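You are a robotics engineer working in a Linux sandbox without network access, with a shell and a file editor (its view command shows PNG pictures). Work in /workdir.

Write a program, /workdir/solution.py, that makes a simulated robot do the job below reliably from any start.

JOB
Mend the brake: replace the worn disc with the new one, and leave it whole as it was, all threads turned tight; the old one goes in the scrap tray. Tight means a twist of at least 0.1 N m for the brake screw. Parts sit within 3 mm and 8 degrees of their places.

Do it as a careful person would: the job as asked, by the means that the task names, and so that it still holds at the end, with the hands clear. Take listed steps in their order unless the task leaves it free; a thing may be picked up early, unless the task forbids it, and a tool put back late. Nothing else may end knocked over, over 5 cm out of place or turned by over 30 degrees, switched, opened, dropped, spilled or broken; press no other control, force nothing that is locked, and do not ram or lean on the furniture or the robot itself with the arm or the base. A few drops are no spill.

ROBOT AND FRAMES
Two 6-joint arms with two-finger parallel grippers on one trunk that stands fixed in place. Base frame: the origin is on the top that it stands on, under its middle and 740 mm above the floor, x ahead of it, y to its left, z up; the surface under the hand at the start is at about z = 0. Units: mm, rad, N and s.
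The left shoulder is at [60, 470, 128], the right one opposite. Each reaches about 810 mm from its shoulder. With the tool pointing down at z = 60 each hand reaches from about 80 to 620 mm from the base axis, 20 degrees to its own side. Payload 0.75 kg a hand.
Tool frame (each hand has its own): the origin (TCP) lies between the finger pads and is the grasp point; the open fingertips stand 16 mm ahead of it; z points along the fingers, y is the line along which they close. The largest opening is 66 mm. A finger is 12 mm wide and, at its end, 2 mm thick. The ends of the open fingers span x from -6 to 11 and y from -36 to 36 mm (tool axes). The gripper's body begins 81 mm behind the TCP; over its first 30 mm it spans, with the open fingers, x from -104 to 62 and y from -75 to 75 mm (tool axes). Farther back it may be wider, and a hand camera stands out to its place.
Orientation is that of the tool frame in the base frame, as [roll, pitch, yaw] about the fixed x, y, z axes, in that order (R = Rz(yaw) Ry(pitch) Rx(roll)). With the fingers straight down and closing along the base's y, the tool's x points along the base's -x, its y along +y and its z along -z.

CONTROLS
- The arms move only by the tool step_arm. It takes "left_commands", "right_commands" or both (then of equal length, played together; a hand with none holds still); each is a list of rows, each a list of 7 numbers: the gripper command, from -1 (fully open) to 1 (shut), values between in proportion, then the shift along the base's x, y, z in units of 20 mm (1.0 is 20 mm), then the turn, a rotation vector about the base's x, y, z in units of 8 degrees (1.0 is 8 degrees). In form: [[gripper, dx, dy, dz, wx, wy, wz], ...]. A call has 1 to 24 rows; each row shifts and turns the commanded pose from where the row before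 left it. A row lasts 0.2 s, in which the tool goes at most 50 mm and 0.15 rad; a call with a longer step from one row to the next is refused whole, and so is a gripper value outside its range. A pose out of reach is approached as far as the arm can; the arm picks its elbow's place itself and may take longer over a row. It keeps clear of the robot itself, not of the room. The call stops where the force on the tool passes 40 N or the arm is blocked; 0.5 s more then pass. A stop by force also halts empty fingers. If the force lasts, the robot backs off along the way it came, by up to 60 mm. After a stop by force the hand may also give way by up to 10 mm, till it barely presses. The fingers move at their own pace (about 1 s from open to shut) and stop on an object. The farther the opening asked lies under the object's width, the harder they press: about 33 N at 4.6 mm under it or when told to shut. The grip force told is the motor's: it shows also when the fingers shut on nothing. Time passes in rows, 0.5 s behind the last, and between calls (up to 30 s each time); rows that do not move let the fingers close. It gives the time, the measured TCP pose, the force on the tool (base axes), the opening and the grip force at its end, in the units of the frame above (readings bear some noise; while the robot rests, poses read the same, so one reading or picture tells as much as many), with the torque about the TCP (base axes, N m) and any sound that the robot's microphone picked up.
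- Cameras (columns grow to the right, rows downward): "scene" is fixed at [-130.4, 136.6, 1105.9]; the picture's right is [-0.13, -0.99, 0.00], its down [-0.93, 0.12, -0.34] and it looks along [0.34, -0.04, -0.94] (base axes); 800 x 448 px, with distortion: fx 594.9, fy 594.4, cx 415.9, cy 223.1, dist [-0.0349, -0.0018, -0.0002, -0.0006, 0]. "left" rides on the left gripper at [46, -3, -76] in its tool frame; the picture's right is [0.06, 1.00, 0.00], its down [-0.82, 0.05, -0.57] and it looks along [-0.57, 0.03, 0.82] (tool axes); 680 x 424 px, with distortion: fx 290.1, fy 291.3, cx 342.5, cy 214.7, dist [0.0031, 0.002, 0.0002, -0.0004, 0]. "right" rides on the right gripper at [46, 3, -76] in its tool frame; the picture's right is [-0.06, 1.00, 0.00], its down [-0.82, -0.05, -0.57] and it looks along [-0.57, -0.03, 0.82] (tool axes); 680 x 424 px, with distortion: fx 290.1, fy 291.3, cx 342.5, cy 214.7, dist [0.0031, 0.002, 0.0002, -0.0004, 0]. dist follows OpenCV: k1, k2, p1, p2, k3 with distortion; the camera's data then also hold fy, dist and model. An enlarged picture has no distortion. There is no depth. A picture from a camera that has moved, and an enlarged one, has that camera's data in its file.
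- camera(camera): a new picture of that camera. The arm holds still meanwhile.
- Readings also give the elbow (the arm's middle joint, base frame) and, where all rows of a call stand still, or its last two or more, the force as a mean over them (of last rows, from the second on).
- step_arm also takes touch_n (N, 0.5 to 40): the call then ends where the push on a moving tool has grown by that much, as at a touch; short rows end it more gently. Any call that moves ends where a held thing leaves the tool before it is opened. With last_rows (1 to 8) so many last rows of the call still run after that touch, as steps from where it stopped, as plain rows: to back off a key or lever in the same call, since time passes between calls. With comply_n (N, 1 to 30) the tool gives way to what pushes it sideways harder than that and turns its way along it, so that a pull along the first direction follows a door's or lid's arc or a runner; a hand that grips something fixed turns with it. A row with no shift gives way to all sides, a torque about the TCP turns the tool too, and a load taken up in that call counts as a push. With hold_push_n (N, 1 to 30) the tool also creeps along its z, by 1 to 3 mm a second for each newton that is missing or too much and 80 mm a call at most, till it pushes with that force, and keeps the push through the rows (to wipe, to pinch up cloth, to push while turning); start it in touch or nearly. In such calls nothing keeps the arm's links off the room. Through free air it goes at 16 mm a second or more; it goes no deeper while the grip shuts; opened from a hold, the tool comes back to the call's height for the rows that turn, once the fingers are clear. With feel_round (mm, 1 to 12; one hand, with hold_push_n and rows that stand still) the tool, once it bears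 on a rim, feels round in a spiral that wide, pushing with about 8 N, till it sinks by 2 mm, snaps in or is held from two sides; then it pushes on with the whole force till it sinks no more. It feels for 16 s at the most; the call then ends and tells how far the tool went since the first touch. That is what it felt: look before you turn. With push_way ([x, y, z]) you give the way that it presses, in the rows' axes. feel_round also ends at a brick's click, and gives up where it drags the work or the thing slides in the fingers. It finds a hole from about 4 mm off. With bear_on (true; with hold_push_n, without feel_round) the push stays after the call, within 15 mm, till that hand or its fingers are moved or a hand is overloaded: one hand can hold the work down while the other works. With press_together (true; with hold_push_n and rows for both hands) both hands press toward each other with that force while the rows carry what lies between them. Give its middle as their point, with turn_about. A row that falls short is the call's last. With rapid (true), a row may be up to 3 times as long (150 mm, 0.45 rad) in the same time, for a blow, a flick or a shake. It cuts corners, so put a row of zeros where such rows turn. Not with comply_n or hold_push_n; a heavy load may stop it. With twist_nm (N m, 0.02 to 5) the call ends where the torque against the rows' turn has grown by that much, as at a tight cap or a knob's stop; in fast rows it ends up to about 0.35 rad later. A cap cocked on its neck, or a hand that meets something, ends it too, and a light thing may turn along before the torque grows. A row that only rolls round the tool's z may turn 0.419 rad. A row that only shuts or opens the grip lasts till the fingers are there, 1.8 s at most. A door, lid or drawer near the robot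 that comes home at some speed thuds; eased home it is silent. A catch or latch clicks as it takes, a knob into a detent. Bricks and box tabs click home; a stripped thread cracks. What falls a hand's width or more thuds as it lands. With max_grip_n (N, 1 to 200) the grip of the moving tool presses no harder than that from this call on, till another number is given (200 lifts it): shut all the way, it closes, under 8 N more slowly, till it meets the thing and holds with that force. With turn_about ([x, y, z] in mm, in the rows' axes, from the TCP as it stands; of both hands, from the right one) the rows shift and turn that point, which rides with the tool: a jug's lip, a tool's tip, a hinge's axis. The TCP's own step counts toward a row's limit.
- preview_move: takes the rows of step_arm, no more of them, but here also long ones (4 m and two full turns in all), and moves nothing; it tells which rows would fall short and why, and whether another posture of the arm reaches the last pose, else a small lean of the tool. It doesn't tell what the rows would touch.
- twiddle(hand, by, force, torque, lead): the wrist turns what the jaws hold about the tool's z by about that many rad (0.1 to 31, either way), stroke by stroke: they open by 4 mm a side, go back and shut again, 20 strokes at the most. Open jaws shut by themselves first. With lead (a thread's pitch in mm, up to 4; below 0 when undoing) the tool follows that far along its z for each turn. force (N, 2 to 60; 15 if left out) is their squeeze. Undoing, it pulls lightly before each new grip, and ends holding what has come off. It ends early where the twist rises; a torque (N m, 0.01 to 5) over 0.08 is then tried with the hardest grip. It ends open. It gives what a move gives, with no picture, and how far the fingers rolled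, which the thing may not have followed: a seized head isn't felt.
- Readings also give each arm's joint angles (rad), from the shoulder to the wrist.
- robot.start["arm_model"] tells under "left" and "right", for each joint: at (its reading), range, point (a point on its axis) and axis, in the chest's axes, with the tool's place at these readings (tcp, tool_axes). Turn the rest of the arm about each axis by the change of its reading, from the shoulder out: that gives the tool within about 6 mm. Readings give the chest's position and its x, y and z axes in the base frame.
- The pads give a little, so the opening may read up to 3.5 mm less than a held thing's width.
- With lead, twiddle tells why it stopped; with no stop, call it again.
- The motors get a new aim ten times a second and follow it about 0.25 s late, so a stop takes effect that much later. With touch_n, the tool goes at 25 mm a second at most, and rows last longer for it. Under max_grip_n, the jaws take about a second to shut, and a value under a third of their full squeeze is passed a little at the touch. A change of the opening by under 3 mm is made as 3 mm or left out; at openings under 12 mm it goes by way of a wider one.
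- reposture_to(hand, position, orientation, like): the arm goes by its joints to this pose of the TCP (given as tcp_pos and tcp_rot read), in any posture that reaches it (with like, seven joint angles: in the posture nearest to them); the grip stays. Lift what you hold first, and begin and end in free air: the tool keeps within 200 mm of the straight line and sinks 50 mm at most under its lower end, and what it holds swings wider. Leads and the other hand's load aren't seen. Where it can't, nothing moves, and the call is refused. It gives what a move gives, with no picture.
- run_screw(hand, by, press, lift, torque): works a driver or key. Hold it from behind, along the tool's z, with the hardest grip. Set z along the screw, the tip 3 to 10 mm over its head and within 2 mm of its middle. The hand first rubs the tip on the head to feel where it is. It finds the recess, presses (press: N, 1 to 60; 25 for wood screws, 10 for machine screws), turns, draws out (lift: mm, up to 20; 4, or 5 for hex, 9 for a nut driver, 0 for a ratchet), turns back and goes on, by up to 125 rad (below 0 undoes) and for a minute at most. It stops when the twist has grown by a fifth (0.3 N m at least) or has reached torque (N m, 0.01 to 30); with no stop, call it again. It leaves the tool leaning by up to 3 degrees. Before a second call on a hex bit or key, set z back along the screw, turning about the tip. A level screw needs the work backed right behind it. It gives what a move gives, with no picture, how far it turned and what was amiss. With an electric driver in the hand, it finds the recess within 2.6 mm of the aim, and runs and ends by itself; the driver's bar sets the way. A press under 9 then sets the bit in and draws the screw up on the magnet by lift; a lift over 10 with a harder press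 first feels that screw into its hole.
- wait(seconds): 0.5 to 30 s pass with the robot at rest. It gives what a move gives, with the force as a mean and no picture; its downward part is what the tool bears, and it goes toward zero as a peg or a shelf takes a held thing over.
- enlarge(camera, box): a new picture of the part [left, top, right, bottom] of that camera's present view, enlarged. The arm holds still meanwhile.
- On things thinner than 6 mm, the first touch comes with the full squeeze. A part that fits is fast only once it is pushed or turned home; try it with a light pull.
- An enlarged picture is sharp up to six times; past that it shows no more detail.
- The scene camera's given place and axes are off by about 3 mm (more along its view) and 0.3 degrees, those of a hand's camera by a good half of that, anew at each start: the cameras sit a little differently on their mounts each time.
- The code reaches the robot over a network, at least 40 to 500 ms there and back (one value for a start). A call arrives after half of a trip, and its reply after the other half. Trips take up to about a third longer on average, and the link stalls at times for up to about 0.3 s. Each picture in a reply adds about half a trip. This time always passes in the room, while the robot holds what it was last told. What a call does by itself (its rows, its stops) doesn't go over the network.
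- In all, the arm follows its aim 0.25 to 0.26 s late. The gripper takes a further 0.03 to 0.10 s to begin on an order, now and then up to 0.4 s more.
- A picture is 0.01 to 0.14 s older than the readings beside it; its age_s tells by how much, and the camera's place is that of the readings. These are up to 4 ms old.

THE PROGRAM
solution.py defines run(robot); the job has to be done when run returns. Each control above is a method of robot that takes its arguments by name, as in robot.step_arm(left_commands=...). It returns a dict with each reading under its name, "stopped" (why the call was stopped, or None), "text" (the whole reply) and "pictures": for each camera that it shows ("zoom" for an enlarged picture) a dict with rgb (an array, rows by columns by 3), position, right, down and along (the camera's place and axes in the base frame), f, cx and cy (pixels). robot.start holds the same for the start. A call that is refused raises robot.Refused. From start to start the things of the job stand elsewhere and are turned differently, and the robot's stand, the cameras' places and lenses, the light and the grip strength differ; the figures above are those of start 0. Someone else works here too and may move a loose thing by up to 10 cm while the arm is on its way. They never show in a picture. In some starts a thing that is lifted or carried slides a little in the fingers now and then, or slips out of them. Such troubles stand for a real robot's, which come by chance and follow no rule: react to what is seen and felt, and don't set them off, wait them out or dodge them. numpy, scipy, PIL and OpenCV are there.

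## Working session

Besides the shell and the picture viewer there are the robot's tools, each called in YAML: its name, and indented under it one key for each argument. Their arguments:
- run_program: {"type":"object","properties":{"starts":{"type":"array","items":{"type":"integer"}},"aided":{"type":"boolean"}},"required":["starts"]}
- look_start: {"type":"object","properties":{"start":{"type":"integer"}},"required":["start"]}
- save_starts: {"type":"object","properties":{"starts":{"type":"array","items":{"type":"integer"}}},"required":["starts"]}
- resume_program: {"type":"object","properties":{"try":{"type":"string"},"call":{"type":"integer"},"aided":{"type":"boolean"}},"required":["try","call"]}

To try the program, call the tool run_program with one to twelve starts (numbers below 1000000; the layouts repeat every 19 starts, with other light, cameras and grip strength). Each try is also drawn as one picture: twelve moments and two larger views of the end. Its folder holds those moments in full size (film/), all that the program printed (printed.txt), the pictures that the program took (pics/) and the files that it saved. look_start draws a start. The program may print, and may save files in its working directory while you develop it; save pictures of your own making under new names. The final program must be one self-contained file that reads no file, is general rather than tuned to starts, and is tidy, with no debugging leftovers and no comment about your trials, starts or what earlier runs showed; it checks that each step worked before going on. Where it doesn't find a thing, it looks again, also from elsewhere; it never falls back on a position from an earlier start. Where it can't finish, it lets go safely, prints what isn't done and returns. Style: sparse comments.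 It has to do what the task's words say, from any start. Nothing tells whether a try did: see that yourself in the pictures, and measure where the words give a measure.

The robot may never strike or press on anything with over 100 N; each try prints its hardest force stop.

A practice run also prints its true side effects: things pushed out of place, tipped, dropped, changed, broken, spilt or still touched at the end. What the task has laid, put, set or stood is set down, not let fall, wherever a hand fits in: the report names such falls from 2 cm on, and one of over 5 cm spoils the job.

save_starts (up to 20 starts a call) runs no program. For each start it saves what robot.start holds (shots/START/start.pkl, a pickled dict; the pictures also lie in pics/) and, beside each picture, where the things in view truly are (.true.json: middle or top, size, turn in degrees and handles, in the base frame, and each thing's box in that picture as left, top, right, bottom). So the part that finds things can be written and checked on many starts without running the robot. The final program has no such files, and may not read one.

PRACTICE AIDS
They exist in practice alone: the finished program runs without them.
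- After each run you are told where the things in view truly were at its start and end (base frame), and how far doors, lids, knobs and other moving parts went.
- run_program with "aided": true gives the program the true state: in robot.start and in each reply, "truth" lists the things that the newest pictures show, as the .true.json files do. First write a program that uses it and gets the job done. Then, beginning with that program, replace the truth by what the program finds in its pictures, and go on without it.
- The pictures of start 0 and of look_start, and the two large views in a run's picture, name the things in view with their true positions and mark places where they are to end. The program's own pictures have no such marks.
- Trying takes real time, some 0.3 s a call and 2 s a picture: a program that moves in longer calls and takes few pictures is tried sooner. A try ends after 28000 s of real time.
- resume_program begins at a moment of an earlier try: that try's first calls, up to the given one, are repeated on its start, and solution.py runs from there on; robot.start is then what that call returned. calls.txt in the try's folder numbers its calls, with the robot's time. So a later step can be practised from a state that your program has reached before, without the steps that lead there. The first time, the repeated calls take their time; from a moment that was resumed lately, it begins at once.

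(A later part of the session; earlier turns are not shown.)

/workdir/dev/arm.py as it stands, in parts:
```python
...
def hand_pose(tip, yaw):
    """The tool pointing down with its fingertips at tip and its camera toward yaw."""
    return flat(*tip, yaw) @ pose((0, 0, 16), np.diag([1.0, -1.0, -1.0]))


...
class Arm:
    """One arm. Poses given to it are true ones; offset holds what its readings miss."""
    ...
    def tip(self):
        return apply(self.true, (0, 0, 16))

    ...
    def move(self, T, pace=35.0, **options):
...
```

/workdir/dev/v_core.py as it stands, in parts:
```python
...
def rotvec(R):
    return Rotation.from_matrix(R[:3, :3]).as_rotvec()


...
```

```bash
cd /workdir; cat dev/v_core.py
```

```text
import cv2
import numpy as np
from scipy.spatial import ConvexHull
from scipy.spatial.transform import Rotation

# ---------------------------------------------------------------- geometry


def pose(p=(0, 0, 0), R=None):
    T = np.eye(4)
    T[:3, 3] = p
    if R is not None:
        T[:3, :3] = R
    return T


def rot(v):
    return Rotation.from_rotvec(v).as_matrix()


def rotvec(R):
    return Rotation.from_matrix(R[:3, :3]).as_rotvec()


def flat(x, y, z, yaw=0.0):
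    return pose((x, y, z), rot((0, 0, yaw)))


def inv(T):
    return pose(-T[:3, :3].T @ T[:3, 3], T[:3, :3].T)


def apply(T, X):
    return np.asarray(X, float) @ T[:3, :3].T + T[:3, 3]


def unit(v):
    return v / (np.linalg.norm(v, axis=-1, keepdims=True) + 1e-12)


def wrap(a, period=2 * np.pi):
    return (a + period / 2) % period - period / 2


def heading(T):
    return np.arctan2(T[1, 0], T[0, 0])


def lean(T):
    return np.degrees(np.arccos(min(1.0, abs(T[2, 2]))))


# ---------------------------------------------------------------- shapes


def circle(r, z, x=0.0, y=0.0, n=48):
    a = np.arange(n) * 2 * np.pi / n
    return np.c_[x + r * np.cos(a), y + r * np.sin(a), np.full(n, z)]


def oblong(a, b, z):
    return np.array([[a, b, z], [-a, b, z], [-a, -b, z], [a, -b, z]], float)


class Solid:
    """A convex piece: it gives an outline and hides what lies behind it."""

    def __init__(self, name, points, weight=1.0):
        hull = ConvexHull(np.vstack(points))
        self.name, self.weight = name, weight
        self.points = hull.points[hull.vertices]
        self.planes = np.unique(hull.equations.round(5), axis=0)

    def outline(self, eye_T):
        P = apply(eye_T, self.points)
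        if P[:, 2].min() < 3:
            return None
        flat_points = (P[:, :2] / P[:, 2:] * 1000).astype(np.float32)
        order = cv2.convexHull(flat_points, returnPoints=False).ravel()
        return self.points[np.r_[order, order[0]]]

    def hides(self, eye, X, grow):
        a = self.planes[:, :3] @ eye + self.planes[:, 3] - grow
        b = (X - eye) @ self.planes[:, :3].T
        t = -a / np.where(np.abs(b) < 1e-9, 1e-9, b)
        enter = np.where(b < 0, t, 0).max(1)
        leave = np.where(b >= 0, t, 9).min(1)
        return (enter < leave) & (enter < 1 - (2 * max(grow, 0) + 0.3) / np.linalg.norm(X - eye, axis=1))


class Rim:
    """An edge drawn on a body, closed unless told otherwise."""

    def __init__(self, name, points, weight=1.0, closed=True):
        self.name, self.weight = name, weight
        self.points = np.vstack([points, points[:1]]) if closed else np.array(points, float)

    def outline(self, eye_T):
        return self.points if apply(eye_T, self.points)[:, 2].min() > 3 else None


def drum(name, r, z0, z1, x=0.0, bevel=0.0, weight=1.0, n=48):
    return Solid(name, [circle(r - c, z, x, n=n) for c, z in
                        ((0, z0), (0, z1 - bevel), (bevel, z1))], weight)


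def slab(name, a, b, z0, z1, bevel=0.0, weight=1.0):
    return Solid(name, [oblong(a - c, b - c, z) for c, z in
                        ((bevel, z0), (0, z0 + bevel), (0, z1 - bevel), (bevel, z1))], weight)


def lozenge(z, less=0.0):
    return np.vstack([circle(25 - less, z, n=64), circle(10 - less, z, 34), circle(10 - less, z, -34)])


# ---------------------------------------------------------------- pictures


class View:
    """A picture with its lens; T is the camera's pose as the robot gives it."""

    def __init__(self, pic):
        self.rgb = np.ascontiguousarray(pic["rgb"][..., :3]).astype(np.uint8)
        self.h, self.w = self.rgb.shape[:2]
        self.f = np.array([pic["f"], pic.get("fy", pic["f"])], float)
        self.c = np.array([pic["cx"], pic["cy"]], float) + CENTRE_SHIFT
        self.dist = np.array(pic.get("dist", np.zeros(5)), float)
        axes = np.c_[pic["right"], pic["down"], pic["along"]]
        self.T = pose(pic["position"], Rotation.from_matrix(axes).as_matrix())
        self.tone = cv2.GaussianBlur(np.sqrt(self.rgb.astype(np.float32) * 255 + 800), (0, 0), 0.7)
        self.blind = np.zeros((self.h, self.w), np.uint8)

    def project(self, P):
        P = np.atleast_2d(P)
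        x, y = (P[:, :2] / np.maximum(P[:, 2:], 1e-3)).T
        k1, k2, p1, p2, k3 = self.dist
        r = np.minimum(x * x + y * y, 3.0)
        s = 1 + r * (k1 + r * (k2 + r * k3))
        return np.c_[x * s + 2 * p1 * x * y + p2 * (r + 2 * x * x),
                     y * s + p1 * (r + 2 * y * y) + 2 * p2 * x * y] * self.f + self.c

    def rays(self, uv):
        uv = np.atleast_2d(uv).astype(float)
        P = np.c_[(uv - self.c) / self.f, np.ones(len(uv))]
        for _ in range(5):
            P[:, :2] += (uv - self.project(P)) / self.f
        return P

    def on_level(self, uv, z, T=None):
        T = self.T if T is None else T
        d = self.rays(uv) @ T[:3, :3].T
        return T[:3, 3] + d * ((z - T[2, 3]) / np.minimum(d[:, 2], -1e-3))[:, None]

    def inside(self, uv, margin=0):
        ok = np.all((uv >= margin) & (uv <= np.array([self.w, self.h]) - 1 - margin), axis=1)
        at = uv[ok].round().astype(int)
        ok[ok] = self.blind[at[:, 1], at[:, 0]] == 0
        return ok

    def sample(self, image, uv):
        maps = uv.astype(np.float32).reshape(len(uv), -1, 2)
        out = cv2.remap(image, maps, None, cv2.INTER_LINEAR, borderMode=cv2.BORDER_REPLICATE)
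        return out.reshape(uv.shape[:-1] + image.shape[2:])


CENTRE_SHIFT = 0.0


def edge_points(view, T, body, others=(), gap=6.0):
    """Visible points on the edges of a body at pose T in the camera's frame."""
    X, D, owner = [], [], []
    for i, piece in enumerate(body):
        loop = piece.outline(T) if piece.weight else None
        if loop is None:
            continue
        P = apply(T, loop)
        step = np.linalg.norm(np.diff(P[:, :2] / P[:, 2:], axis=0), axis=1) * view.f[0]
        run = np.r_[0, np.cumsum(step)]
        n = int(np.clip(run[-1] / gap, 12, 260))
        at = (np.arange(n) + 0.5) * run[-1] / n
        k = np.searchsorted(run, at) - 1
        d = loop[k + 1] - loop[k]
        X.append(loop[k] + d * ((at - run[k]) / step[k])[:, None])
        D.append(unit(d))
        owner.append(np.full(n, i))
    if not X:
        return np.zeros((0, 3)), np.zeros((0, 2)), np.zeros((0, 2)), np.zeros(0, int)
    X, D, owner = np.vstack(X), np.vstack(D), np.concatenate(owner)
    uv = view.project(apply(T, X))
    keep = view.inside(uv, 4)
    for To, pieces, grow in [(T, body, -0.15)] + [(To, b, 0.6) for To, b in others]:
        eye, Xo = inv(To)[:3, 3], apply(inv(To) @ T, X)
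        for i, piece in enumerate(pieces):
            if isinstance(piece, Solid) and keep.any():
                test = keep & ((owner != i) | (pieces is not body))
                keep[test] = ~piece.hides(eye, Xo[test], grow)
    X, D, owner, uv = X[keep], D[keep], owner[keep], uv[keep]
    t = unit(view.project(apply(T, X + 0.05 * D)) - uv)
    return X, uv, np.c_[t[:, 1], -t[:, 0]], owner


def edge_profiles(view, uv, normal, reach):
    """Edge strength at half-pixel steps along each normal."""
    s = np.arange(-2 * reach - 2, 2 * reach + 3) * 0.5
    along = np.c_[-normal[:, 1], normal[:, 0]]
    line = uv[:, None] + s[None, :, None] * normal[:, None]
    tone = sum(view.sample(view.tone, line + k * along[:, None]) for k in (-1.5, 0, 1.5)) / 3
    change = tone[:, 2:] - tone[:, :-2]
    grey = change.mean(2, keepdims=True)
    return s[1:-1], np.sqrt((grey ** 2).sum(2) + 3 * ((change - grey) ** 2).sum(2))


def nearest_edges(view, uv, normal, reach):
    s, g = edge_profiles(view, uv, normal, int(np.ceil(reach)))
    mid = g[:, 1:-1]
    peak = (mid >= g[:, :-2]) & (mid > g[:, 2:])
    merit = peak * mid / (mid + 12) * np.exp(-0.5 * (s[1:-1] / (0.7 * reach)) ** 2)
    k, rows = merit.argmax(1) + 1, np.arange(len(uv))
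    a, b, c = g[rows, k - 1], g[rows, k], g[rows, k + 1]
    offset = s[k] + 0.25 * (a - c) / np.minimum(a - 2 * b + c, -1e-6)
    return offset, np.where(merit.max(1) > 0, b, 0.0)


def fit_pose(views, body, T0, spread, reaches=(6, 4, 3, 2, 2), prior=None, pivot=(0, 0, 0)):
    """Refine a body's pose on its edges.

    views: (view, camera pose, other bodies) in one frame, which is also that of T0.
    spread: how far (mm, degrees; the body's axes) the pose may lie from the prior.
    Gives the pose, the share of edge points that match, and their count.
    """
    T, prior = T0.copy(), T0 if prior is None else prior
    pivot = np.array(pivot, float)
    hold = 1 / np.r_[spread[:3], np.radians(spread[3:])] ** 2
    share, count = 0.0, 0
    for reach in reaches:
        rows = []
        for view, C, others in views:
            Tc = inv(C) @ T
            X, uv, normal, owner = edge_points(view, Tc, body, [(inv(C) @ To, b) for To, b in others])
            if len(X):
                offset, strength = nearest_edges(view, uv, normal, reach)
                trust = np.array([p.weight for p in body])[owner] * np.clip((strength - 1.5) / 6, 0, 1)
                rows.append((view, C, X, uv + offset[:, None] * normal, normal, trust, owner))
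        if not rows:
            return T, 0.0, 0
        for _ in range(4):
            J, r = [], []
            for view, C, X, found, normal, _, _ in rows:
                Tc = inv(C) @ T
                P = apply(Tc, X)
                r.append(((found - view.project(P)) * normal).sum(1))
                nf = normal * view.f / P[:, 2:]
                g = np.c_[nf, -(nf * P[:, :2]).sum(1) / P[:, 2]] @ Tc[:3, :3]
                J.append(np.c_[g, np.cross(X - pivot, g)])
            J, r, trust = np.vstack(J), np.concatenate(r), np.concatenate([x[5] for x in rows])
            w = trust / (1 + (r / max(0.5, reach / 4)) ** 2) ** 2 * 0.5
            E = inv(T) @ prior
            back = np.r_[apply(E, pivot) - pivot, rotvec(E)]
            d = np.linalg.solve(J.T @ (J * w[:, None]) + np.diag(hold), J.T @ (w * r) + hold * back)
            R = rot(d[3:])
            T = T @ pose(d[:3] + pivot - R @ pivot, R)
        good = (np.abs(r) < 1.0) & (trust > 0.05)
        share, count = good.mean(), int(good.sum())
        fit_pose.last = rows, r, J, w  # DEV
    return T, share, count


def silhouette(view, T, body):
    mask = np.zeros((view.h, view.w), np.uint8)
    for piece in body:
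        loop = piece.outline(T) if isinstance(piece, Solid) else None
        if loop is not None:
            uv = np.clip(view.project(apply(T, loop)), -4000, 4000)
            cv2.fillConvexPoly(mask, (uv * 16).round().astype(np.int32), 1, shift=4)
    return mask


def colour_mask(view, kind):
    r, g, b = cv2.GaussianBlur(view.rgb, (0, 0), 0.8).astype(np.float32).transpose(2, 0, 1) + 4
    if kind == "green":
        mask = (g > 1.35 * r) & (g > 1.12 * b) & (g > 20)
    elif kind == "red":
        mask = (r > 2.1 * g) & (r > 2.1 * b) & (r > 35)
    else:
        mask = (r > 1.45 * g) & (r > 2.1 * b) & (g > 1.15 * b) & (r > 35)
    return mask.astype(np.uint8) * (view.blind == 0)


def level_moments(view, C, mask, z):
    v, u = np.nonzero(mask)
    step = max(1, len(u) // 6000)
    X = view.on_level(np.c_[u, v][::step], z, C)
    w = np.linalg.norm(X - C[:3, 3], axis=1) ** 3
    mean = np.average(X[:, :2], 0, w)
    cov = np.cov((X[:, :2] - mean).T, aweights=w)
    return mean, 0.5 * np.arctan2(2 * cov[0, 1], cov[0, 0] - cov[1, 1])
```

```bash
cd /workdir; cat dev/arm.py; cat dev/note.py dev/x3.py dev/x4.py dev/dv.py dev/mont.py
```

```text
# ---------------------------------------------------------------- arms

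JOINTS = [0, 1, 3, 4, 5, 6]
FRICTION_BAND = np.array([6, 13, 5, 4, 3, 6]) * 1e-3
OPEN = 66.0


def hand_pose(tip, yaw):
    """The tool pointing down with its fingertips at tip and its camera toward yaw."""
    return flat(*tip, yaw) @ pose((0, 0, 16), np.diag([1.0, -1.0, -1.0]))


def finger_edges(width):
    line = np.array([[-10.4, 2.5, -9], [-1.8, 0, 16], [8.55, 0, 16], [8.55, 1.65, 16], [13.5, 12.6, -9]])
    return [Rim("finger", (line + (0, width / 2, 0)) * (1, side, 1), closed=False) for side in (1, -1)]


def finger_bulk(width):
    corners = np.array([[-1.9, -0.2, 16.2], [8.7, -0.2, 16.2], [8.7, 1.9, 16.2], [-1.9, 1.9, 16.2],
                        [-20, 3, -45], [21, 3, -45], [21, 30, -45], [-20, 30, -45]])
    root = np.array([[x, y, z] for x in (-20, 22) for y in (3, 32) for z in (-36, -52)])
    return [Solid("finger", [(c + (0, width / 2, 0)) * (1, side, 1)]) for side in (1, -1) for c in (corners, root)]


class Arm:
    """One arm. Poses given to it are true ones; offset holds what its readings miss."""

    def __init__(self, robot, side):
        self.robot, self.side = robot, side
        model = robot.start["arm_model"][side]
        chest = pose(robot.start["chest position"], Rotation.from_matrix(np.transpose(robot.start["chest axes"])).as_matrix())
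        self.zero = np.array(model["at"])[JOINTS]
        self.limits = np.array(model["range"])[JOINTS]
        self.points = apply(chest, np.array(model["point"])[JOINTS])
        self.axes = unit(np.array(model["axis"])[JOINTS]) @ chest[:3, :3].T
        self.home = chest @ pose(model["tcp"], Rotation.from_matrix(np.transpose(model["tool_axes"])).as_matrix())
        self.offset = np.zeros(6)
        self.bias = np.zeros(6)
        self.opening = OPEN
        self.take(robot.start)
        self.aim = self.read
        self.mount = inv(self.read) @ View(robot.start["pictures"][side]).T

    def forward(self, q, jacobian=False):
        T, points, axes = np.eye(4), [], []
        for p, a, R in zip(self.points, self.axes, rot(self.axes * (q - self.zero)[:, None])):
            points.append(apply(T, p))
            axes.append(T[:3, :3] @ a)
            T = T @ pose(p - R @ p, R)
        T = T @ self.home
        if jacobian:
            return T, np.vstack([np.cross(axes, T[:3, 3] - np.array(points)).T, np.transpose(axes)])
        return T

    def solve(self, T, q):
        q = np.array(q, float)
        for _ in range(40):
            now, J = self.forward(q, True)
            e = np.r_[T[:3, 3] - now[:3, 3], rotvec(T[:3, :3] @ now[:3, :3].T)]
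            if np.abs(e).max() < 1e-5:
                break
            step = np.linalg.lstsq(J, e, rcond=None)[0]
            q += step * min(1.0, 0.4 / np.abs(step).max())
        return q

    def take(self, reply):
        self.reply, s = reply, self.side
        self.read = pose(reply[s + "_tcp_pos"], Rotation.from_euler("xyz", reply[s + "_tcp_rot"]).as_matrix())
        self.q = self.solve(self.read, np.array(reply[s + "_joint angles"])[JOINTS])
        self.width = reply[s + "_grip_width"]
        self.force = np.array(reply.get(s + "_mean force", reply[s + "_ft_force"]))
        self.twist = np.array(reply[s + "_torque"]) @ self.read[:3, 2]
        self.stopped = reply["stopped"]

    @property
    def true(self):
        return self.forward(self.q + self.offset)

    @property
    def tip(self):
        return apply(self.true, (0, 0, 16))

    def correct(self, T):
        self.offset = self.solve(T, self.q + self.offset) - self.q

    def joints_for(self, T):
        return self.solve(T, self.q + self.offset) - self.offset

    def play(self, aims, **options):
        """Send one row for each aim (a commanded pose, or a pair of it and an opening)."""
        for first in range(0, len(aims), 24):
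            rows = []
            for aim in aims[first:first + 24]:
                if isinstance(aim, tuple):
                    aim, self.opening = aim
                turn = np.degrees(rotvec(aim[:3, :3] @ self.aim[:3, :3].T)) / 8
                row = [1 - 2 * self.opening / OPEN, *(aim[:3, 3] - self.aim[:3, 3]) / 20, *turn]
                rows.append([round(float(x), 6) for x in row])
                self.aim = aim
            self.take(self.robot.step_arm(**{self.side + "_commands": rows}, **options))
            note(self)  # DEV
            if self.stopped:
                self.aim = self.read
                return False
        return True

    def line(self, start, end, pace=35.0, turn=0.13):
        shift, v = end[:3, 3] - start[:3, 3], rotvec(end[:3, :3] @ start[:3, :3].T)
        n = int(max(1, np.ceil(np.linalg.norm(shift) / pace), np.ceil(np.linalg.norm(v) / turn)))
        return [pose(start[:3, 3] + shift * k / n, rot(v * k / n) @ start[:3, :3]) for k in range(1, n + 1)]

    def move(self, T, pace=35.0, **options):
        q = self.joints_for(T)
        lead = FRICTION_BAND * np.clip((q - self.q) / 0.01, -1, 1) * 0.8
        aims = self.line(self.aim, self.forward(q + self.bias + lead), pace)
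        before = self.q
        if not self.play(aims, **options):
            return False
        if not options:
            self.bias += np.clip(q - self.q, -0.03, 0.03) * 0.7 * (np.abs(q - before) > 0.03)
        return True

    def grip(self, opening, **options):
        self.play([(self.aim, opening)], **options)
        return self.width

    def miss(self, T):
        """How far the fingertips (mm) and the tool's axes (degrees) are from a pose."""
        return apply(T, (0, 0, 16)) - self.tip, np.degrees(rotvec(T[:3, :3] @ self.true[:3, :3].T))

    def settle(self, T, across=0.6, along=1.0, angle=0.8, tries=14):
        """Bring the hand to a pose in free air, leading each joint across its friction band."""
        goal = self.joints_for(T)
        for n in range(tries):
            d, a = self.miss(T)
            slack = 1 + max(0, n - tries / 2) / tries * 2
            if np.hypot(*d[:2]) < across * slack and abs(d[2]) < along * slack and np.abs(a).max() < angle * slack:
                note(self, n, d, a)  # DEV
                return True
            J = self.forward(self.q + self.offset, True)[1]
            J[:3] += np.cross(J[3:].T, 16 * self.true[:3, 2]).T
            scale = 1 / np.r_[across, across, along, np.radians([angle] * 3)]
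            J, e = J * scale[:, None], np.r_[d, np.radians(a)] * scale
            best = None
            for code in range(1, 64):
                used = [j for j in range(6) if code >> j & 1]
                step = np.linalg.lstsq(J[:, used], e, rcond=None)[0]
                cost = np.sum((J[:, used] @ step - e) ** 2) + np.sum((J[:, used] * 0.0015) ** 2)
                if best is None or cost < best[0]:
                    best = cost, used, step
            step = np.zeros(6)
            step[best[1]] = best[2]
            wanted, way = self.q + step, np.sign(step)
            push = self.forward(wanted + self.bias + way * FRICTION_BAND)
            before = self.q
            if not self.play(self.line(self.aim, push)):
                return False
            short = np.clip(wanted - self.q, -0.012, 0.012)
            stuck = (way != 0) & (np.abs(self.q - before) < 0.001)
            self.bias += np.where(way != 0, 0.5 * short + stuck * way * 0.001, 0.3 * short)
        note(self, "unsettled", *self.miss(T))  # DEV
        return False

    def picture(self, around=None, margin=1.15):
        """A picture from the hand's camera, enlarged on some points if they are given."""
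        if around is None:
            reply = self.robot.camera(camera=self.side)
            view = View(reply["pictures"][self.side])
        else:
            whole = View(self.robot.start["pictures"][self.side])
            uv = whole.project(apply(inv(self.true @ self.mount), around))
            reply = self.robot.enlarge(camera=self.side, box=frame(whole, uv, margin))
            view = View(reply["pictures"]["zoom"])
        view.blind = cv2.dilate(silhouette(view, inv(self.mount), finger_bulk(self.width)), np.ones((7, 7)))
        return view

    def calibrate(self, view=None):
        """Find where the camera really sits from the outline of the open fingers."""
        view = view or self.picture(oblong(10, 42, 10))
        view.blind[:] = 0
        T, share, _ = fit_pose([(view, self.mount, [])], finger_edges(self.width), np.eye(4),
                               (4, 4, 4, 0.01, 0.01, 0.01), (24, 16, 10, 6, 4, 3, 2))
        if share > 0.7:
            self.mount = inv(T) @ self.mount
        return share > 0.7


def frame(view, uv, margin, most=6.0):
    size = np.array([view.w, view.h])
    uv = np.clip(uv, 0, size)
    box = size * np.clip(((uv.max(0) - uv.min(0)) / size).max() * margin, 1 / most, 1.0)
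    corner = np.clip((uv.max(0) + uv.min(0) - box) / 2, 0, size - box)
    return [int(x) for x in np.r_[corner, corner + box]]


import pickle, json  # DEV
np.set_printoptions(precision=2, suppress=True, linewidth=170)  # DEV
VERBOSE = [0]; LOG = []
def note(arm, *a):
    if not a:
        LOG.append(dict(side=arm.side, t=arm.reply["clock"], aim=arm.solve(arm.aim, arm.q), q=arm.q, F=arm.force, tw=arm.twist, text=arm.reply["text"], w=arm.width, tip=arm.tip))
        extra = [l for l in arm.reply["text"].split("\n") if not l.startswith(("left_", "right_", "clock", "chest", "left joints allow", "right joints allow"))]
        if extra or arm.stopped:
            print("   !!", arm.reply["clock"], arm.stopped, [l for l in extra if arm.stopped is None or arm.stopped not in l])
    elif VERBOSE[0] or a[0] == "unsettled":
        print("   settle", *a, "bias", arm.bias * 1000)
def show(arm, tag=""):
    print(tag, "t", arm.reply["clock"], "tip", arm.tip, "lean %.1f" % lean(arm.true), "F", arm.force, "tw %.2f" % arm.twist, "w", arm.width, arm.reply[arm.side + "_grasp_force"])
def truth(o, name):
    return [t for t in o["truth"] if t["name"] == name and "centre" in t]

MOTOR = [slab("base", 60, 50, 2, 12, 0.6), slab("body", 30, 30, 12, 66, 2, 0), slab("top", 45, 31, 66, 76, 0.6)]
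HOUSING = [Solid("flange", [lozenge(92), lozenge(98.5), lozenge(99, .5)]), drum("boss", 19, 99, 112, bevel=1), Rim("hole", circle(5.5, 112))]
WHOLE = MOTOR + [drum("disc", 23, 76, 84), Solid("plate", [lozenge(84), lozenge(92)])] + HOUSING + [drum("h", 5.3, 99, 103, x, 1, 0.0) for x in (34, -34)]

def look(arm, M, first=False):
    if first:
        v = arm.picture()
        C = arm.true @ arm.mount; T = M.copy()
        m = colour_mask(v, "green") * cv2.dilate(silhouette(v, inv(C) @ T, HOUSING), np.ones((71, 71)))
        cs, _ = cv2.findContours(m, cv2.RETR_EXTERNAL, cv2.CHAIN_APPROX_NONE); m[:] = 0; cv2.fillPoly(m, [max(cs, key=len)], 1)
        m0, y0 = level_moments(v, C, m, 100)
        for i in range(3):
            m1, y1 = level_moments(v, C, silhouette(v, inv(C) @ T, HOUSING) * (v.blind == 0), 100)
            T = flat(T[0, 3] + m0[0] - m1[0], T[1, 3] + m0[1] - m1[1], 0, heading(T) + wrap(y0 - y1, np.pi))
        T, s, c = fit_pose([(v, C, [])], HOUSING, T, (10, 10, 10, 3, 3, 5), (10, 6, 4, 3), pivot=(0, 0, 100))
        T, s, c = fit_pose([(v, C, [])], WHOLE, T, (10, 10, 10, 4, 4, 5), (12, 10, 8, 6, 4, 3, 2), pivot=(0, 0, 100))
        arm.correct(M @ inv(T) @ arm.true); print("first", s, c, np.degrees(arm.offset))
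    v = arm.picture(apply(M, np.vstack([oblong(60, 50, 12), oblong(45, 31, 100)])), 1.05)
    C = arm.true @ arm.mount
    T, s, c = fit_pose([(v, C, [])], WHOLE, M, (5, 5, 5, 2, 2, 3), (14, 10, 8, 6, 4, 3, 2, 2), pivot=(0, 0, 100))
    new = M @ inv(T) @ arm.true
    print("look %.2f" % s, c, "change", *arm.miss(new), end=" ")
    arm.correct(new); print(np.degrees(arm.offset))
    return T, C

def start(robot):
    A = {s: Arm(robot, s) for s in ("left", "right")}
    for s, sg in (("left", 1), ("right", -1)):
        a = A[s]; a.calibrate(View(robot.start["pictures"][s])); print(a.mount[:3, 3])
        a.move(hand_pose([a.tip[0], a.tip[1], 310], np.pi)); a.move(hand_pose([280, sg * 450, 310], np.pi))
    t = truth(robot.start, "joint motor")[0]
    return A, flat(t["centre"][0], t["centre"][1], 0, np.radians(t["yaw"]))
def run(robot):
    VERBOSE[0] = 1
    A, M = start(robot); a = A["right"]
    yaw = -1.7 + wrap(heading(M) + 1.7, np.pi)
    M = flat(M[0, 3], M[1, 3], 0, yaw)
    a.move(hand_pose([M[0, 3], M[1, 3], 180], yaw)); look(a, M, True)
    S = apply(M, [34, 0, 0])
    def at(z, turn): return hand_pose([S[0], S[1], z], yaw + np.radians(turn)) @ pose([-2, 0, 0])
    a.grip(22)
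    a.move(at(120, -35)); a.settle(at(110, -35), 1, 2); look(a, M)
    a.settle(at(100.3, -35), 0.6, 0.5); show(a, "down")
    near = apply(M, oblong(15, 15, 100) + [34, 0, 0])
    a.picture(near)
    pickle.dump((a.offset, a.bias, a.mount, a.aim, M), open("state.pkl", "wb"))
    a.grip(0); show(a, "shut"); a.picture(near)
    for k in range(8):
        a.play([a.aim @ flat(0, 0, 0, -0.02 if k < 5 else -0.2)]); show(a, "turn"); print("    q6 err", (a.solve(a.aim, a.q) - a.q)[5] * 1000)
    a.picture(near)
    a.grip(16); show(a, "open"); a.picture(near)
    pickle.dump(LOG, open("log.pkl", "wb"))
import sys,json,glob,pickle,os
sys.path.insert(0,'/workdir/dev')
import numpy as np, cv2
from PIL import Image
np.set_printoptions(precision=2,suppress=True,linewidth=170)
def loadpic(f):
    f=f.replace('.png','').replace('.json','')
    d=json.load(open(f+'.json')); d['rgb']=np.array(Image.open(f+'.png').convert('RGB')); return d
def draw(V,view,items,scale=1):
    im=cv2.resize(view.rgb,None,fx=scale,fy=scale,interpolation=cv2.INTER_CUBIC)
    cols=[(255,0,0),(255,0,255),(0,255,255),(255,255,0),(0,0,255)]
    for j,(T,body) in enumerate(items):
        X,uv,n,o=V.edge_points(view,T,body,[x for k,x in enumerate(items) if k!=j],gap=4)
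        for u in ((uv+.5)*scale-.5).round().astype(int): im[u[1],u[0]]=cols[j%5]; im[u[1],min(u[0]+1,im.shape[1]-1)]=cols[j%5]
    return im
def mont(ims,n=2,w=700,f='/workdir/pics/v.png'):
    h=int(max(i.shape[0]*w/i.shape[1] for i in ims))
    out=np.zeros((h*((len(ims)+n-1)//n),w*n,3),np.uint8)
    for k,i in enumerate(ims):
        x=cv2.resize(i,(w,int(i.shape[0]*w/i.shape[1])),interpolation=cv2.INTER_AREA) if i.shape[1]!=w else i
        out[(k//n)*h:(k//n)*h+x.shape[0],(k%n)*w:(k%n+1)*w]=x
    Image.fromarray(out).save(f)
def fitdims(V,mk,d,keys,sets,reach=3,iters=4,verbose=True):
    """sets: list of [views, T]; joint fit of dims and poses by finite differences on matched edges"""
    from scipy.optimize import least_squares
    for it in range(iters):
        body=mk(d); data=[]
        for S in sets:
            S[1],s,c=V.fit_pose(S[0],body,S[1],(10,10,10,4,4,5),(reach,),pivot=(0,0,90))
            rows,r,J,w=V.fit_pose.last
            cols=[]
            for k in keys:
                d2=dict(d);d2[k]+=0.1;b2=mk(d2);col=[]
                for view,C,X,found,normal,trust,owner in rows:
                    Tc=V.inv(C)@S[1];uv=view.project(V.apply(Tc,X));dd=np.zeros(len(X))
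                    for i in np.unique(owner):
                        if body[i].points.shape==b2[i].points.shape and np.allclose(body[i].points,b2[i].points): continue
                        def sd(piece):
                            L=view.project(V.apply(Tc,piece.outline(Tc))).astype(np.float32)
                            return np.array([cv2.pointPolygonTest(L,(float(a),float(b)),True) for a,b in uv[owner==i]]),L.mean(0)
                        a,c0=sd(body[i]);b,_=sd(b2[i])
                        dd[owner==i]=(b-a)/0.1*np.sign(((uv[owner==i]-c0)*normal[owner==i]).sum(1))
                    col.append(dd)
                cols.append(np.concatenate(col))
            data.append((J,np.array(cols).T,r,w,s))
        H=np.eye(len(keys))*0.5;g=np.zeros(len(keys))
        for J,K,r,w,s in data:
            A=np.linalg.inv(J.T@(J*w[:,None])+np.eye(6)*1e-3);B=J.T@(K*w[:,None])
            H+=K.T@(K*w[:,None])-B.T@A@B;g+=K.T@(w*r)-B.T@A@(J.T@(w*r))
        dl=np.linalg.solve(H,g)
        for k,x in zip(keys,dl): d[k]=d[k]+x
    if verbose: print(' '.join(f"{k}={d[k]:.2f}±{e:.2f}" for k,e in zip(keys,np.sqrt(np.diag(np.linalg.inv(H))))),np.array([x[4] for x in data]))
import sys,glob
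from PIL import Image,ImageDraw
fs=[]
for a in sys.argv[2:]: fs+=sorted(glob.glob(a))
n=int(sys.argv[1]); w=1500//n if n>1 else 1200; 
ims=[Image.open(f).convert('RGB') for f in fs]
h=int(w*424/680)
im=Image.new('RGB',(w*n,h*((len(fs)+n-1)//n)))
for i,(f,x) in enumerate(zip(fs,ims)):
    s=min(w/x.width,h/x.height)
    x=x.resize((int(x.width*s),int(x.height*s)),Image.LANCZOS);ImageDraw.Draw(x).text((3,3),f.split('/')[-1],fill=(255,255,0))
    im.paste(x,((i%n)*w,(i//n)*h))
im.save('/workdir/pics/v.png')
```

```bash
cd /workdir; ls runs runs/012*; cat runs/012*/calls.txt; cat runs/012*/printed.txt | head -60
```

```text
runs:
002_start1
003_start9
004_start9
005_start9
006_start3
006_start9
007_start9
008_start9
009_start9
010_start1
010_start2
010_start4
010_start6
010_start7
010_start9
012_start9

runs/012_start9:
calls.txt
film
film.png
pics
printed.txt
solution.py
state.pkl
1 1.1 s step_arm
2 4.3 s step_arm
3 5.5 s step_arm
4 7.4 s step_arm
5 11.0 s step_arm
6 11.2 s camera
7 11.6 s enlarge
8 13.3 s step_arm
9 14.3 s step_arm
10 15.2 s step_arm
11 16.1 s step_arm
12 17.0 s step_arm
13 18.0 s step_arm
14 18.9 s step_arm
15 19.8 s step_arm
16 20.7 s step_arm
17 21.7 s step_arm
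18 22.6 s step_arm
19 23.7 s step_arm
20 24.6 s step_arm
21 25.5 s step_arm
22 26.5 s step_arm
23 27.4 s step_arm
24 27.6 s enlarge
25 28.7 s step_arm
26 29.6 s step_arm
27 30.6 s step_arm
28 31.5 s step_arm
29 32.5 s step_arm
30 33.4 s step_arm
31 34.3 s step_arm
32 35.2 s step_arm
33 36.2 s step_arm
34 37.1 s step_arm
35 38.0 s step_arm
36 39.0 s step_arm
37 39.9 s step_arm
38 40.9 s step_arm
39 41.1 s enlarge
40 42.5 s step_arm
41 42.8 s enlarge
42 43.8 s step_arm
43 44.7 s step_arm
44 45.6 s step_arm
45 46.7 s step_arm
46 47.7 s step_arm
[ 45.26  -2.44 -72.64]
[ 48.93   4.51 -72.84]
first 0.8664259927797834 240 [-0.67 -0.87  0.56  4.05 -1.69  6.21]
look 0.80 434 change [ 0.1   0.28 -0.55] [-0.24 -0.05  0.07] [-0.63 -0.61  0.26  3.95 -1.42  6.2 ]
   !! 14.3 None ["right hand out of reach, approached as far as the arm can: row 1 (row 1: the arm would meet the robot's body; short by 13.0 mm and 0.105 rad)"]
   !! 15.2 None ["right hand out of reach, approached as far as the arm can: row 1 (row 1: the arm would meet the robot's body; short by 17.0 mm and 0.052 rad)"]
   settle unsettled [ -7.36 -31.11 -61.9 ] [ -2.6   -3.09 -27.46] bias [ 118.56 -116.84  103.36 -118.   -111.66  111.2 ]
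look 0.78 380 change [-0.12 -0.7   0.01] [-0.08 -0.06  0.02] [-0.6  -0.72  0.41  3.87 -1.41  6.21]
   !! 28.7 None ["right hand out of reach, approached as far as the arm can: row 1 (row 1: the arm would meet the robot's body; short by 8.0 mm and 0.017 rad)"]
   settle unsettled [ -7.03 -30.4  -71.12] [ -2.48  -3.1  -27.48] bias [ 216.56 -214.84  200.36 -216.   -208.66  209.2 ]
down t 40.9 tip [158.56  -9.47 171.42] lean 3.9 F [0.2 0.9 0.4] tw -0.09 w 21.8 0.1
shut t 42.5 tip [157.81  -9.68 171.65] lean 4.1 F [-0.44 -3.2  -1.19] tw -0.01 w 0.0 15.6
turn t 43.8 tip [157.91  -9.57 171.65] lean 4.1 F [-0.4 -3.5 -1.4] tw -0.01 w 0.0 16.3
    q6 err 677.7787922907197
turn t 44.7 tip [157.91  -9.58 171.75] lean 4.1 F [-1.2 -3.6 -1.3] tw 0.00 w 0.0 16.3
    q6 err 657.7872301766137
turn t 45.6 tip [157.91  -9.48 171.75] lean 4.1 F [-0.5 -2.7 -1.5] tw 0.03 w 0.0 15.7
    q6 err 637.7477395227949
turn t 46.7 tip [157.91  -9.48 171.75] lean 4.1 F [-1.4 -3.4 -0.9] tw 0.01 w 0.0 16.1
    q6 err 617.7577764518012
turn t 47.7 tip [157.91  -9.48 171.75] lean 4.1 F [-0.2 -1.5 -0.4] tw 0.02 w 0.0 16.0
    q6 err 597.7681103017746
Traceback (most recent call last):
  File "solution.py", line 558, in run
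    a.play([a.aim @ flat(0, 0, 0, -0.02 if k < 5 else -0.2)]); show(a, "turn"); print("    q6 err", (a.solve(a.aim, a.q) - a.q)[5] * 1000)
    ~~~~~~^^^^^^^^^^^^^^^^^^^^^^^^^^^^^^^^^^^^^^^^^^^^^^^^^^^
  File "solution.py", line 398, in play
    self.take(self.robot.step_arm(**{self.side + "_commands": rows}, **options))
              ~~~~~~~~~~~~~~~~~~~^^^^^^^^^^^^^^^^^^^^^^^^^^^^^^^^^^^^^^^^^^^^^^
Refused: row 1 steps farther than a row can; nothing moved
```

View /workdir/start0/pics/000_scene.png

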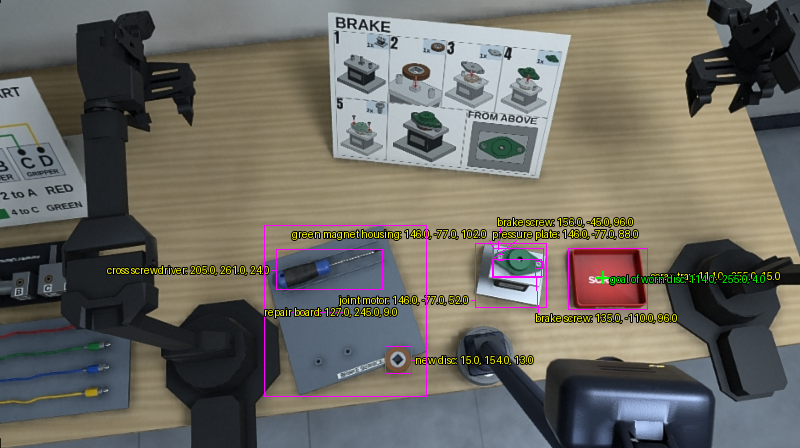

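```bash
cd /workdir; cat > dev/x5.py <<'E'

def rows_for(a, poses):
    rows, last = [], a.aim
    for T in poses:
        rows.append([-1.0, *((T[:3, 3] - last[:3, 3]) / 20), *(np.degrees(rotvec(T[:3, :3] @ last[:3, :3].T)) / 8)])
        last = T
    return [[float(x) for x in r] for r in rows]
def run(robot):
    A = {s: Arm(robot, s) for s in ("left", "right")}
    a = A["right"]
    print(a.limits)
    for yaw in (180, 150, 90, 30, 0, -30, -90, -150):
        y = np.radians(yaw)
        P = [hand_pose([300, -200, 150], np.pi), hand_pose([300, -100, 150], y), hand_pose([250, 0, 100], y)] + [hand_pose([x, 0, 100], y) for x in (200, 160, 120, 80, 40)]
        try:
            r = robot.preview_move(right_commands=rows_for(a, P))
            print(yaw, {k: v for k, v in r.items() if k != "pictures"})
        except robot.Refused as e:
            print(yaw, "refused", e)
E
cat dev/v_core.py dev/arm.py dev/note.py dev/x5.py > solution.py
```

```text
(no output)
```

run_program:
  starts: [9]

```text
start 9: the program ran to its end; ended at 2 s after 8 calls; force stops 0; side effects: none; picture: runs/013_start9/film.png
truly, at the start (base frame, mm): joint motor middle [171.0, -14.0, 52.0], turned -129.0 degrees; new disc middle [82.0, 196.0, 13.0], turned 149.0 degrees; pressure plate middle [171.0, -14.0, 88.0], turned -129.0 degrees; green magnet housing middle [171.0, -14.0, 102.0], turned -129.0 degrees; brake screw middle [192.0, 13.0, 96.0], turned -129.0 degrees; brake screw middle [149.0, -40.0, 96.0], turned -129.0 degrees; worn disc middle [171.0, -14.0, 80.0], turned -129.0 degrees; scrap tray top [132.0, -247.0, 4.0], turned -94.0 degrees; brake leaflet middle [446.0, -2.0, 133.0], turned -82.0 degrees; scrap tray middle [132.0, -247.0,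 15.0], turned -94.0 degrees; cross screwdriver middle [224.0, 246.0, 24.0], turned -85.0 degrees; repair board middle [145.0, 239.0, 9.0], turned -85.0 degrees
truly, at the end (base frame, mm): joint motor middle [171.0, -14.0, 52.0], turned -129.0 degrees; new disc middle [82.0, 196.0, 13.0], turned 149.0 degrees; pressure plate middle [171.0, -14.0, 88.0], turned -129.0 degrees; green magnet housing middle [171.0, -14.0, 102.0], turned -129.0 degrees; brake screw middle [192.0, 13.0, 96.0], turned -129.0 degrees; brake screw middle [149.0, -40.0, 96.0], turned -129.0 degrees; worn disc middle [171.0, -14.0, 80.0], turned -129.0 degrees; scrap tray top [132.0, -247.0, 4.0], turned -94.0 degrees; brake leaflet middle [446.0, -2.0, 133.0], turned -82.0 degrees; scrap tray middle [132.0, -247.0, 15.0], turned -94.0 degrees; cross screwdriver middle [224.0, 246.0, 24.0], turned -85.0 degrees; repair board middle [145.0, 239.0, 9.0], turned -85.0 degrees
ll short': 'row 3, 4, 5, 6, 7, 8 (row 3: the arm would meet the other arm; short by 60.0 mm and 0.0 rad; no clear posture reaches the last pose from here)'}
90 {'stopped': None, 'text': 'right hand would fall short: row 3, 4, 5, 6, 7, 8 (row 3: the arm would meet the other arm; short by 66.0 mm and 0.0 rad; no clear posture reaches the last pose from here)', 'right hand would fall short': 'row 3, 4, 5, 6, 7, 8 (row 3: the arm would meet the other arm; short by 66.0 mm and 0.0 rad; no clear posture reaches the last pose from here)'}
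30 {'stopped': None, 'text': 'right hand would fall short: row 2, 3, 4, 5, 6, 7, 8 (row 2: joint 6 at its end (1 is at the shoulder); short by 20.0 mm and 0.524 rad; no clear posture reaches the last pose from here)', 'right hand would fall short': 'row 2, 3, 4, 5, 6, 7, 8 (row 2: joint 6 at its end (1 is at the shoulder); short by 20.0 mm and 0.524 rad; no clear posture reaches the last pose from here)'}
0 {'stopped': None, 'text': 'right hand would fall short: row 2, 3, 4, 5, 6, 7, 8 (row 2: joint 6 at its end (1 is at the shoulder); short by 33.0 mm and 1.03 rad; no clear posture reaches the last pose from here)', 'right hand would fall short': 'row 2, 3, 4, 5, 6, 7, 8 (row 2: joint 6 at its end (1 is at the shoulder); short by 33.0 mm and 1.03 rad; no clear posture reaches the last pose from here)'}
-30 {'stopped': None, 'text': 'right hand would fall short: row 3, 4, 5, 6, 7, 8 (row 3: the arm would meet the other arm; short by 68.0 mm and 0.0 rad; no clear posture reaches the last pose from here)', 'right hand would fall short': 'row 3, 4, 5, 6, 7, 8 (row 3: the arm would meet the other arm; short by 68.0 mm and 0.0 rad; no clear posture reaches the last pose from here)'}
-90 {'stopped': None, 'text': 'right hand would fall short: row 3, 4, 5, 6, 7, 8 (row 3: the arm would meet the other arm; short by 61.0 mm and 0.0 rad; no clear posture reaches the last pose from here)', 'right hand would fall short': 'row 3, 4, 5, 6, 7, 8 (row 3: the arm would meet the other arm; short by 61.0 mm and 0.0 rad; no clear posture reaches the last pose from here)'}
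-150 {'stopped': None, 'text': 'right hand would fall short: row 3, 4, 5, 6, 7, 8 (row 3: the arm would meet the other arm; short by 58.0 mm and 0.0 rad; no clear posture reaches the last pose from here)', 'right hand would fall short': 'row 3, 4, 5, 6, 7, 8 (row 3: the arm would meet the other arm; short by 58.0 mm and 0.0 rad; no clear posture reaches the last pose from here)'}
```

```bash
cd /workdir; head -c 1500 runs/013_start9/printed.txt; cat > dev/x5.py <<'E'

import re
def rows_for(a, poses):
    rows, last = [], a.aim
    for T in poses:
        rows.append([-1.0, *((T[:3, 3] - last[:3, 3]) / 20), *(np.degrees(rotvec(T[:3, :3] @ last[:3, :3].T)) / 8)])
        last = T
    return [[float(x) for x in r] for r in rows]
def run(robot):
    A = {s: Arm(robot, s) for s in ("left", "right")}
    for s, sg in (("left", 1), ("right", -1)):
        a = A[s]; a.move(hand_pose([a.tip[0], a.tip[1], 310], np.pi)); a.move(hand_pose([280, sg * 450, 310], np.pi))
    a = A["right"]; out = []
    f = open("log.txt", "w")
    for az in (0, -45, -90):
      for z in (100, 10, 180):
        for yaw in range(-60, 270, 30) if (az == 0 or z == 10) else ():
            y = np.radians(yaw); u = np.array([np.cos(np.radians(az)), np.sin(np.radians(az))])
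            P = [hand_pose([300, -300, 200], np.pi + (y - np.pi) / 2), hand_pose([*(u * 280), z], y), hand_pose([*(u * 20), z], y)]
            r = robot.preview_move(right_commands=rows_for(a, P))
            print(az, z, yaw, r["text"], file=f, flush=True)
E
cat dev/v_core.py dev/arm.py dev/note.py dev/x5.py > solution.py
```

```text
[[-3.05  3.05]
 [-1.82  1.22]
 [ 0.03  3.11]
 [-3.05  3.05]
 [-1.83  2.2 ]
 [-3.05  3.05]]
180 {'stopped': None, 'text': 'right hand would fall short: row 3, 4, 5, 6, 7, 8 (row 3: the arm would meet the other arm; short by 56.0 mm and 0.0 rad; no clear posture reaches the last pose from here)', 'right hand would fall short': 'row 3, 4, 5, 6, 7, 8 (row 3: the arm would meet the other arm; short by 56.0 mm and 0.0 rad; no clear posture reaches the last pose from here)'}
150 {'stopped': None, 'text': 'right hand would fall short: row 3, 4, 5, 6, 7, 8 (row 3: the arm would meet the other arm; short by 60.0 mm and 0.0 rad; no clear posture reaches the last pose from here)', 'right hand would fall short': 'row 3, 4, 5, 6, 7, 8 (row 3: the arm would meet the other arm; short by 60.0 mm and 0.0 rad; no clear posture reaches the last pose from here)'}
90 {'stopped': None, 'text': 'right hand would fall short: row 3, 4, 5, 6, 7, 8 (row 3: the arm would meet the other arm; short by 66.0 mm and 0.0 rad; no clear posture reaches the last pose from here)', 'right hand would fall short': 'row 3, 4, 5, 6, 7, 8 (row 3: the arm would meet the other arm; short by 66.0 mm and 0.0 rad; no clear posture reaches the last pose from here)'}
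30 {'stopped': None, 'text': 'right hand would fall short: row 2, 3, 4, 5, 6, 7, 8 (row 2: joint 6 at its end (1 is at the shoulder); short by 20.0 mm and 0.524 rad; no clear posture reaches the last pose from here)', 'right hand would fall short': 'row 2, 3, 4, 5
```

run_program:
  starts: [9]

```text
start 9: the program ran to its end; ended at 20 s after 59 calls; force stops 0; side effects: none; picture: runs/014_start9/film.png
truly, at the start (base frame, mm): joint motor middle [171.0, -14.0, 52.0], turned -129.0 degrees; new disc middle [82.0, 196.0, 13.0], turned 149.0 degrees; pressure plate middle [171.0, -14.0, 88.0], turned -129.0 degrees; green magnet housing middle [171.0, -14.0, 102.0], turned -129.0 degrees; brake screw middle [192.0, 13.0, 96.0], turned -129.0 degrees; brake screw middle [149.0, -40.0, 96.0], turned -129.0 degrees; worn disc middle [171.0, -14.0, 80.0], turned -129.0 degrees; scrap tray top [132.0, -247.0, 4.0], turned -94.0 degrees; brake leaflet middle [446.0, -2.0, 133.0], turned -82.0 degrees; scrap tray middle [132.0, -247.0, 15.0], turned -94.0 degrees; cross screwdriver middle [224.0, 246.0, 24.0], turned -85.0 degrees; repair board middle [145.0, 239.0, 9.0], turned -85.0 degrees
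truly, at the end (base frame, mm): joint motor middle [171.0, -14.0, 52.0], turned -129.0 degrees; new disc middle [82.0, 196.0, 13.0], turned 149.0 degrees; pressure plate middle [171.0, -14.0, 88.0], turned -129.0 degrees; green magnet housing middle [171.0, -14.0, 102.0], turned -129.0 degrees; brake screw middle [192.0, 13.0, 96.0], turned -129.0 degrees; brake screw middle [149.0, -40.0, 96.0], turned -129.0 degrees; worn disc middle [171.0, -14.0, 80.0], turned -129.0 degrees; scrap tray top [132.0, -247.0, 4.0], turned -94.0 degrees; cross screwdriver middle [224.0, 246.0, 24.0], turned -85.0 degrees; scrap tray middle [132.0, -247.0, 15.0], turned -94.0 degrees; repair board middle [145.0, 239.0, 9.0], turned -85.0 degrees
```

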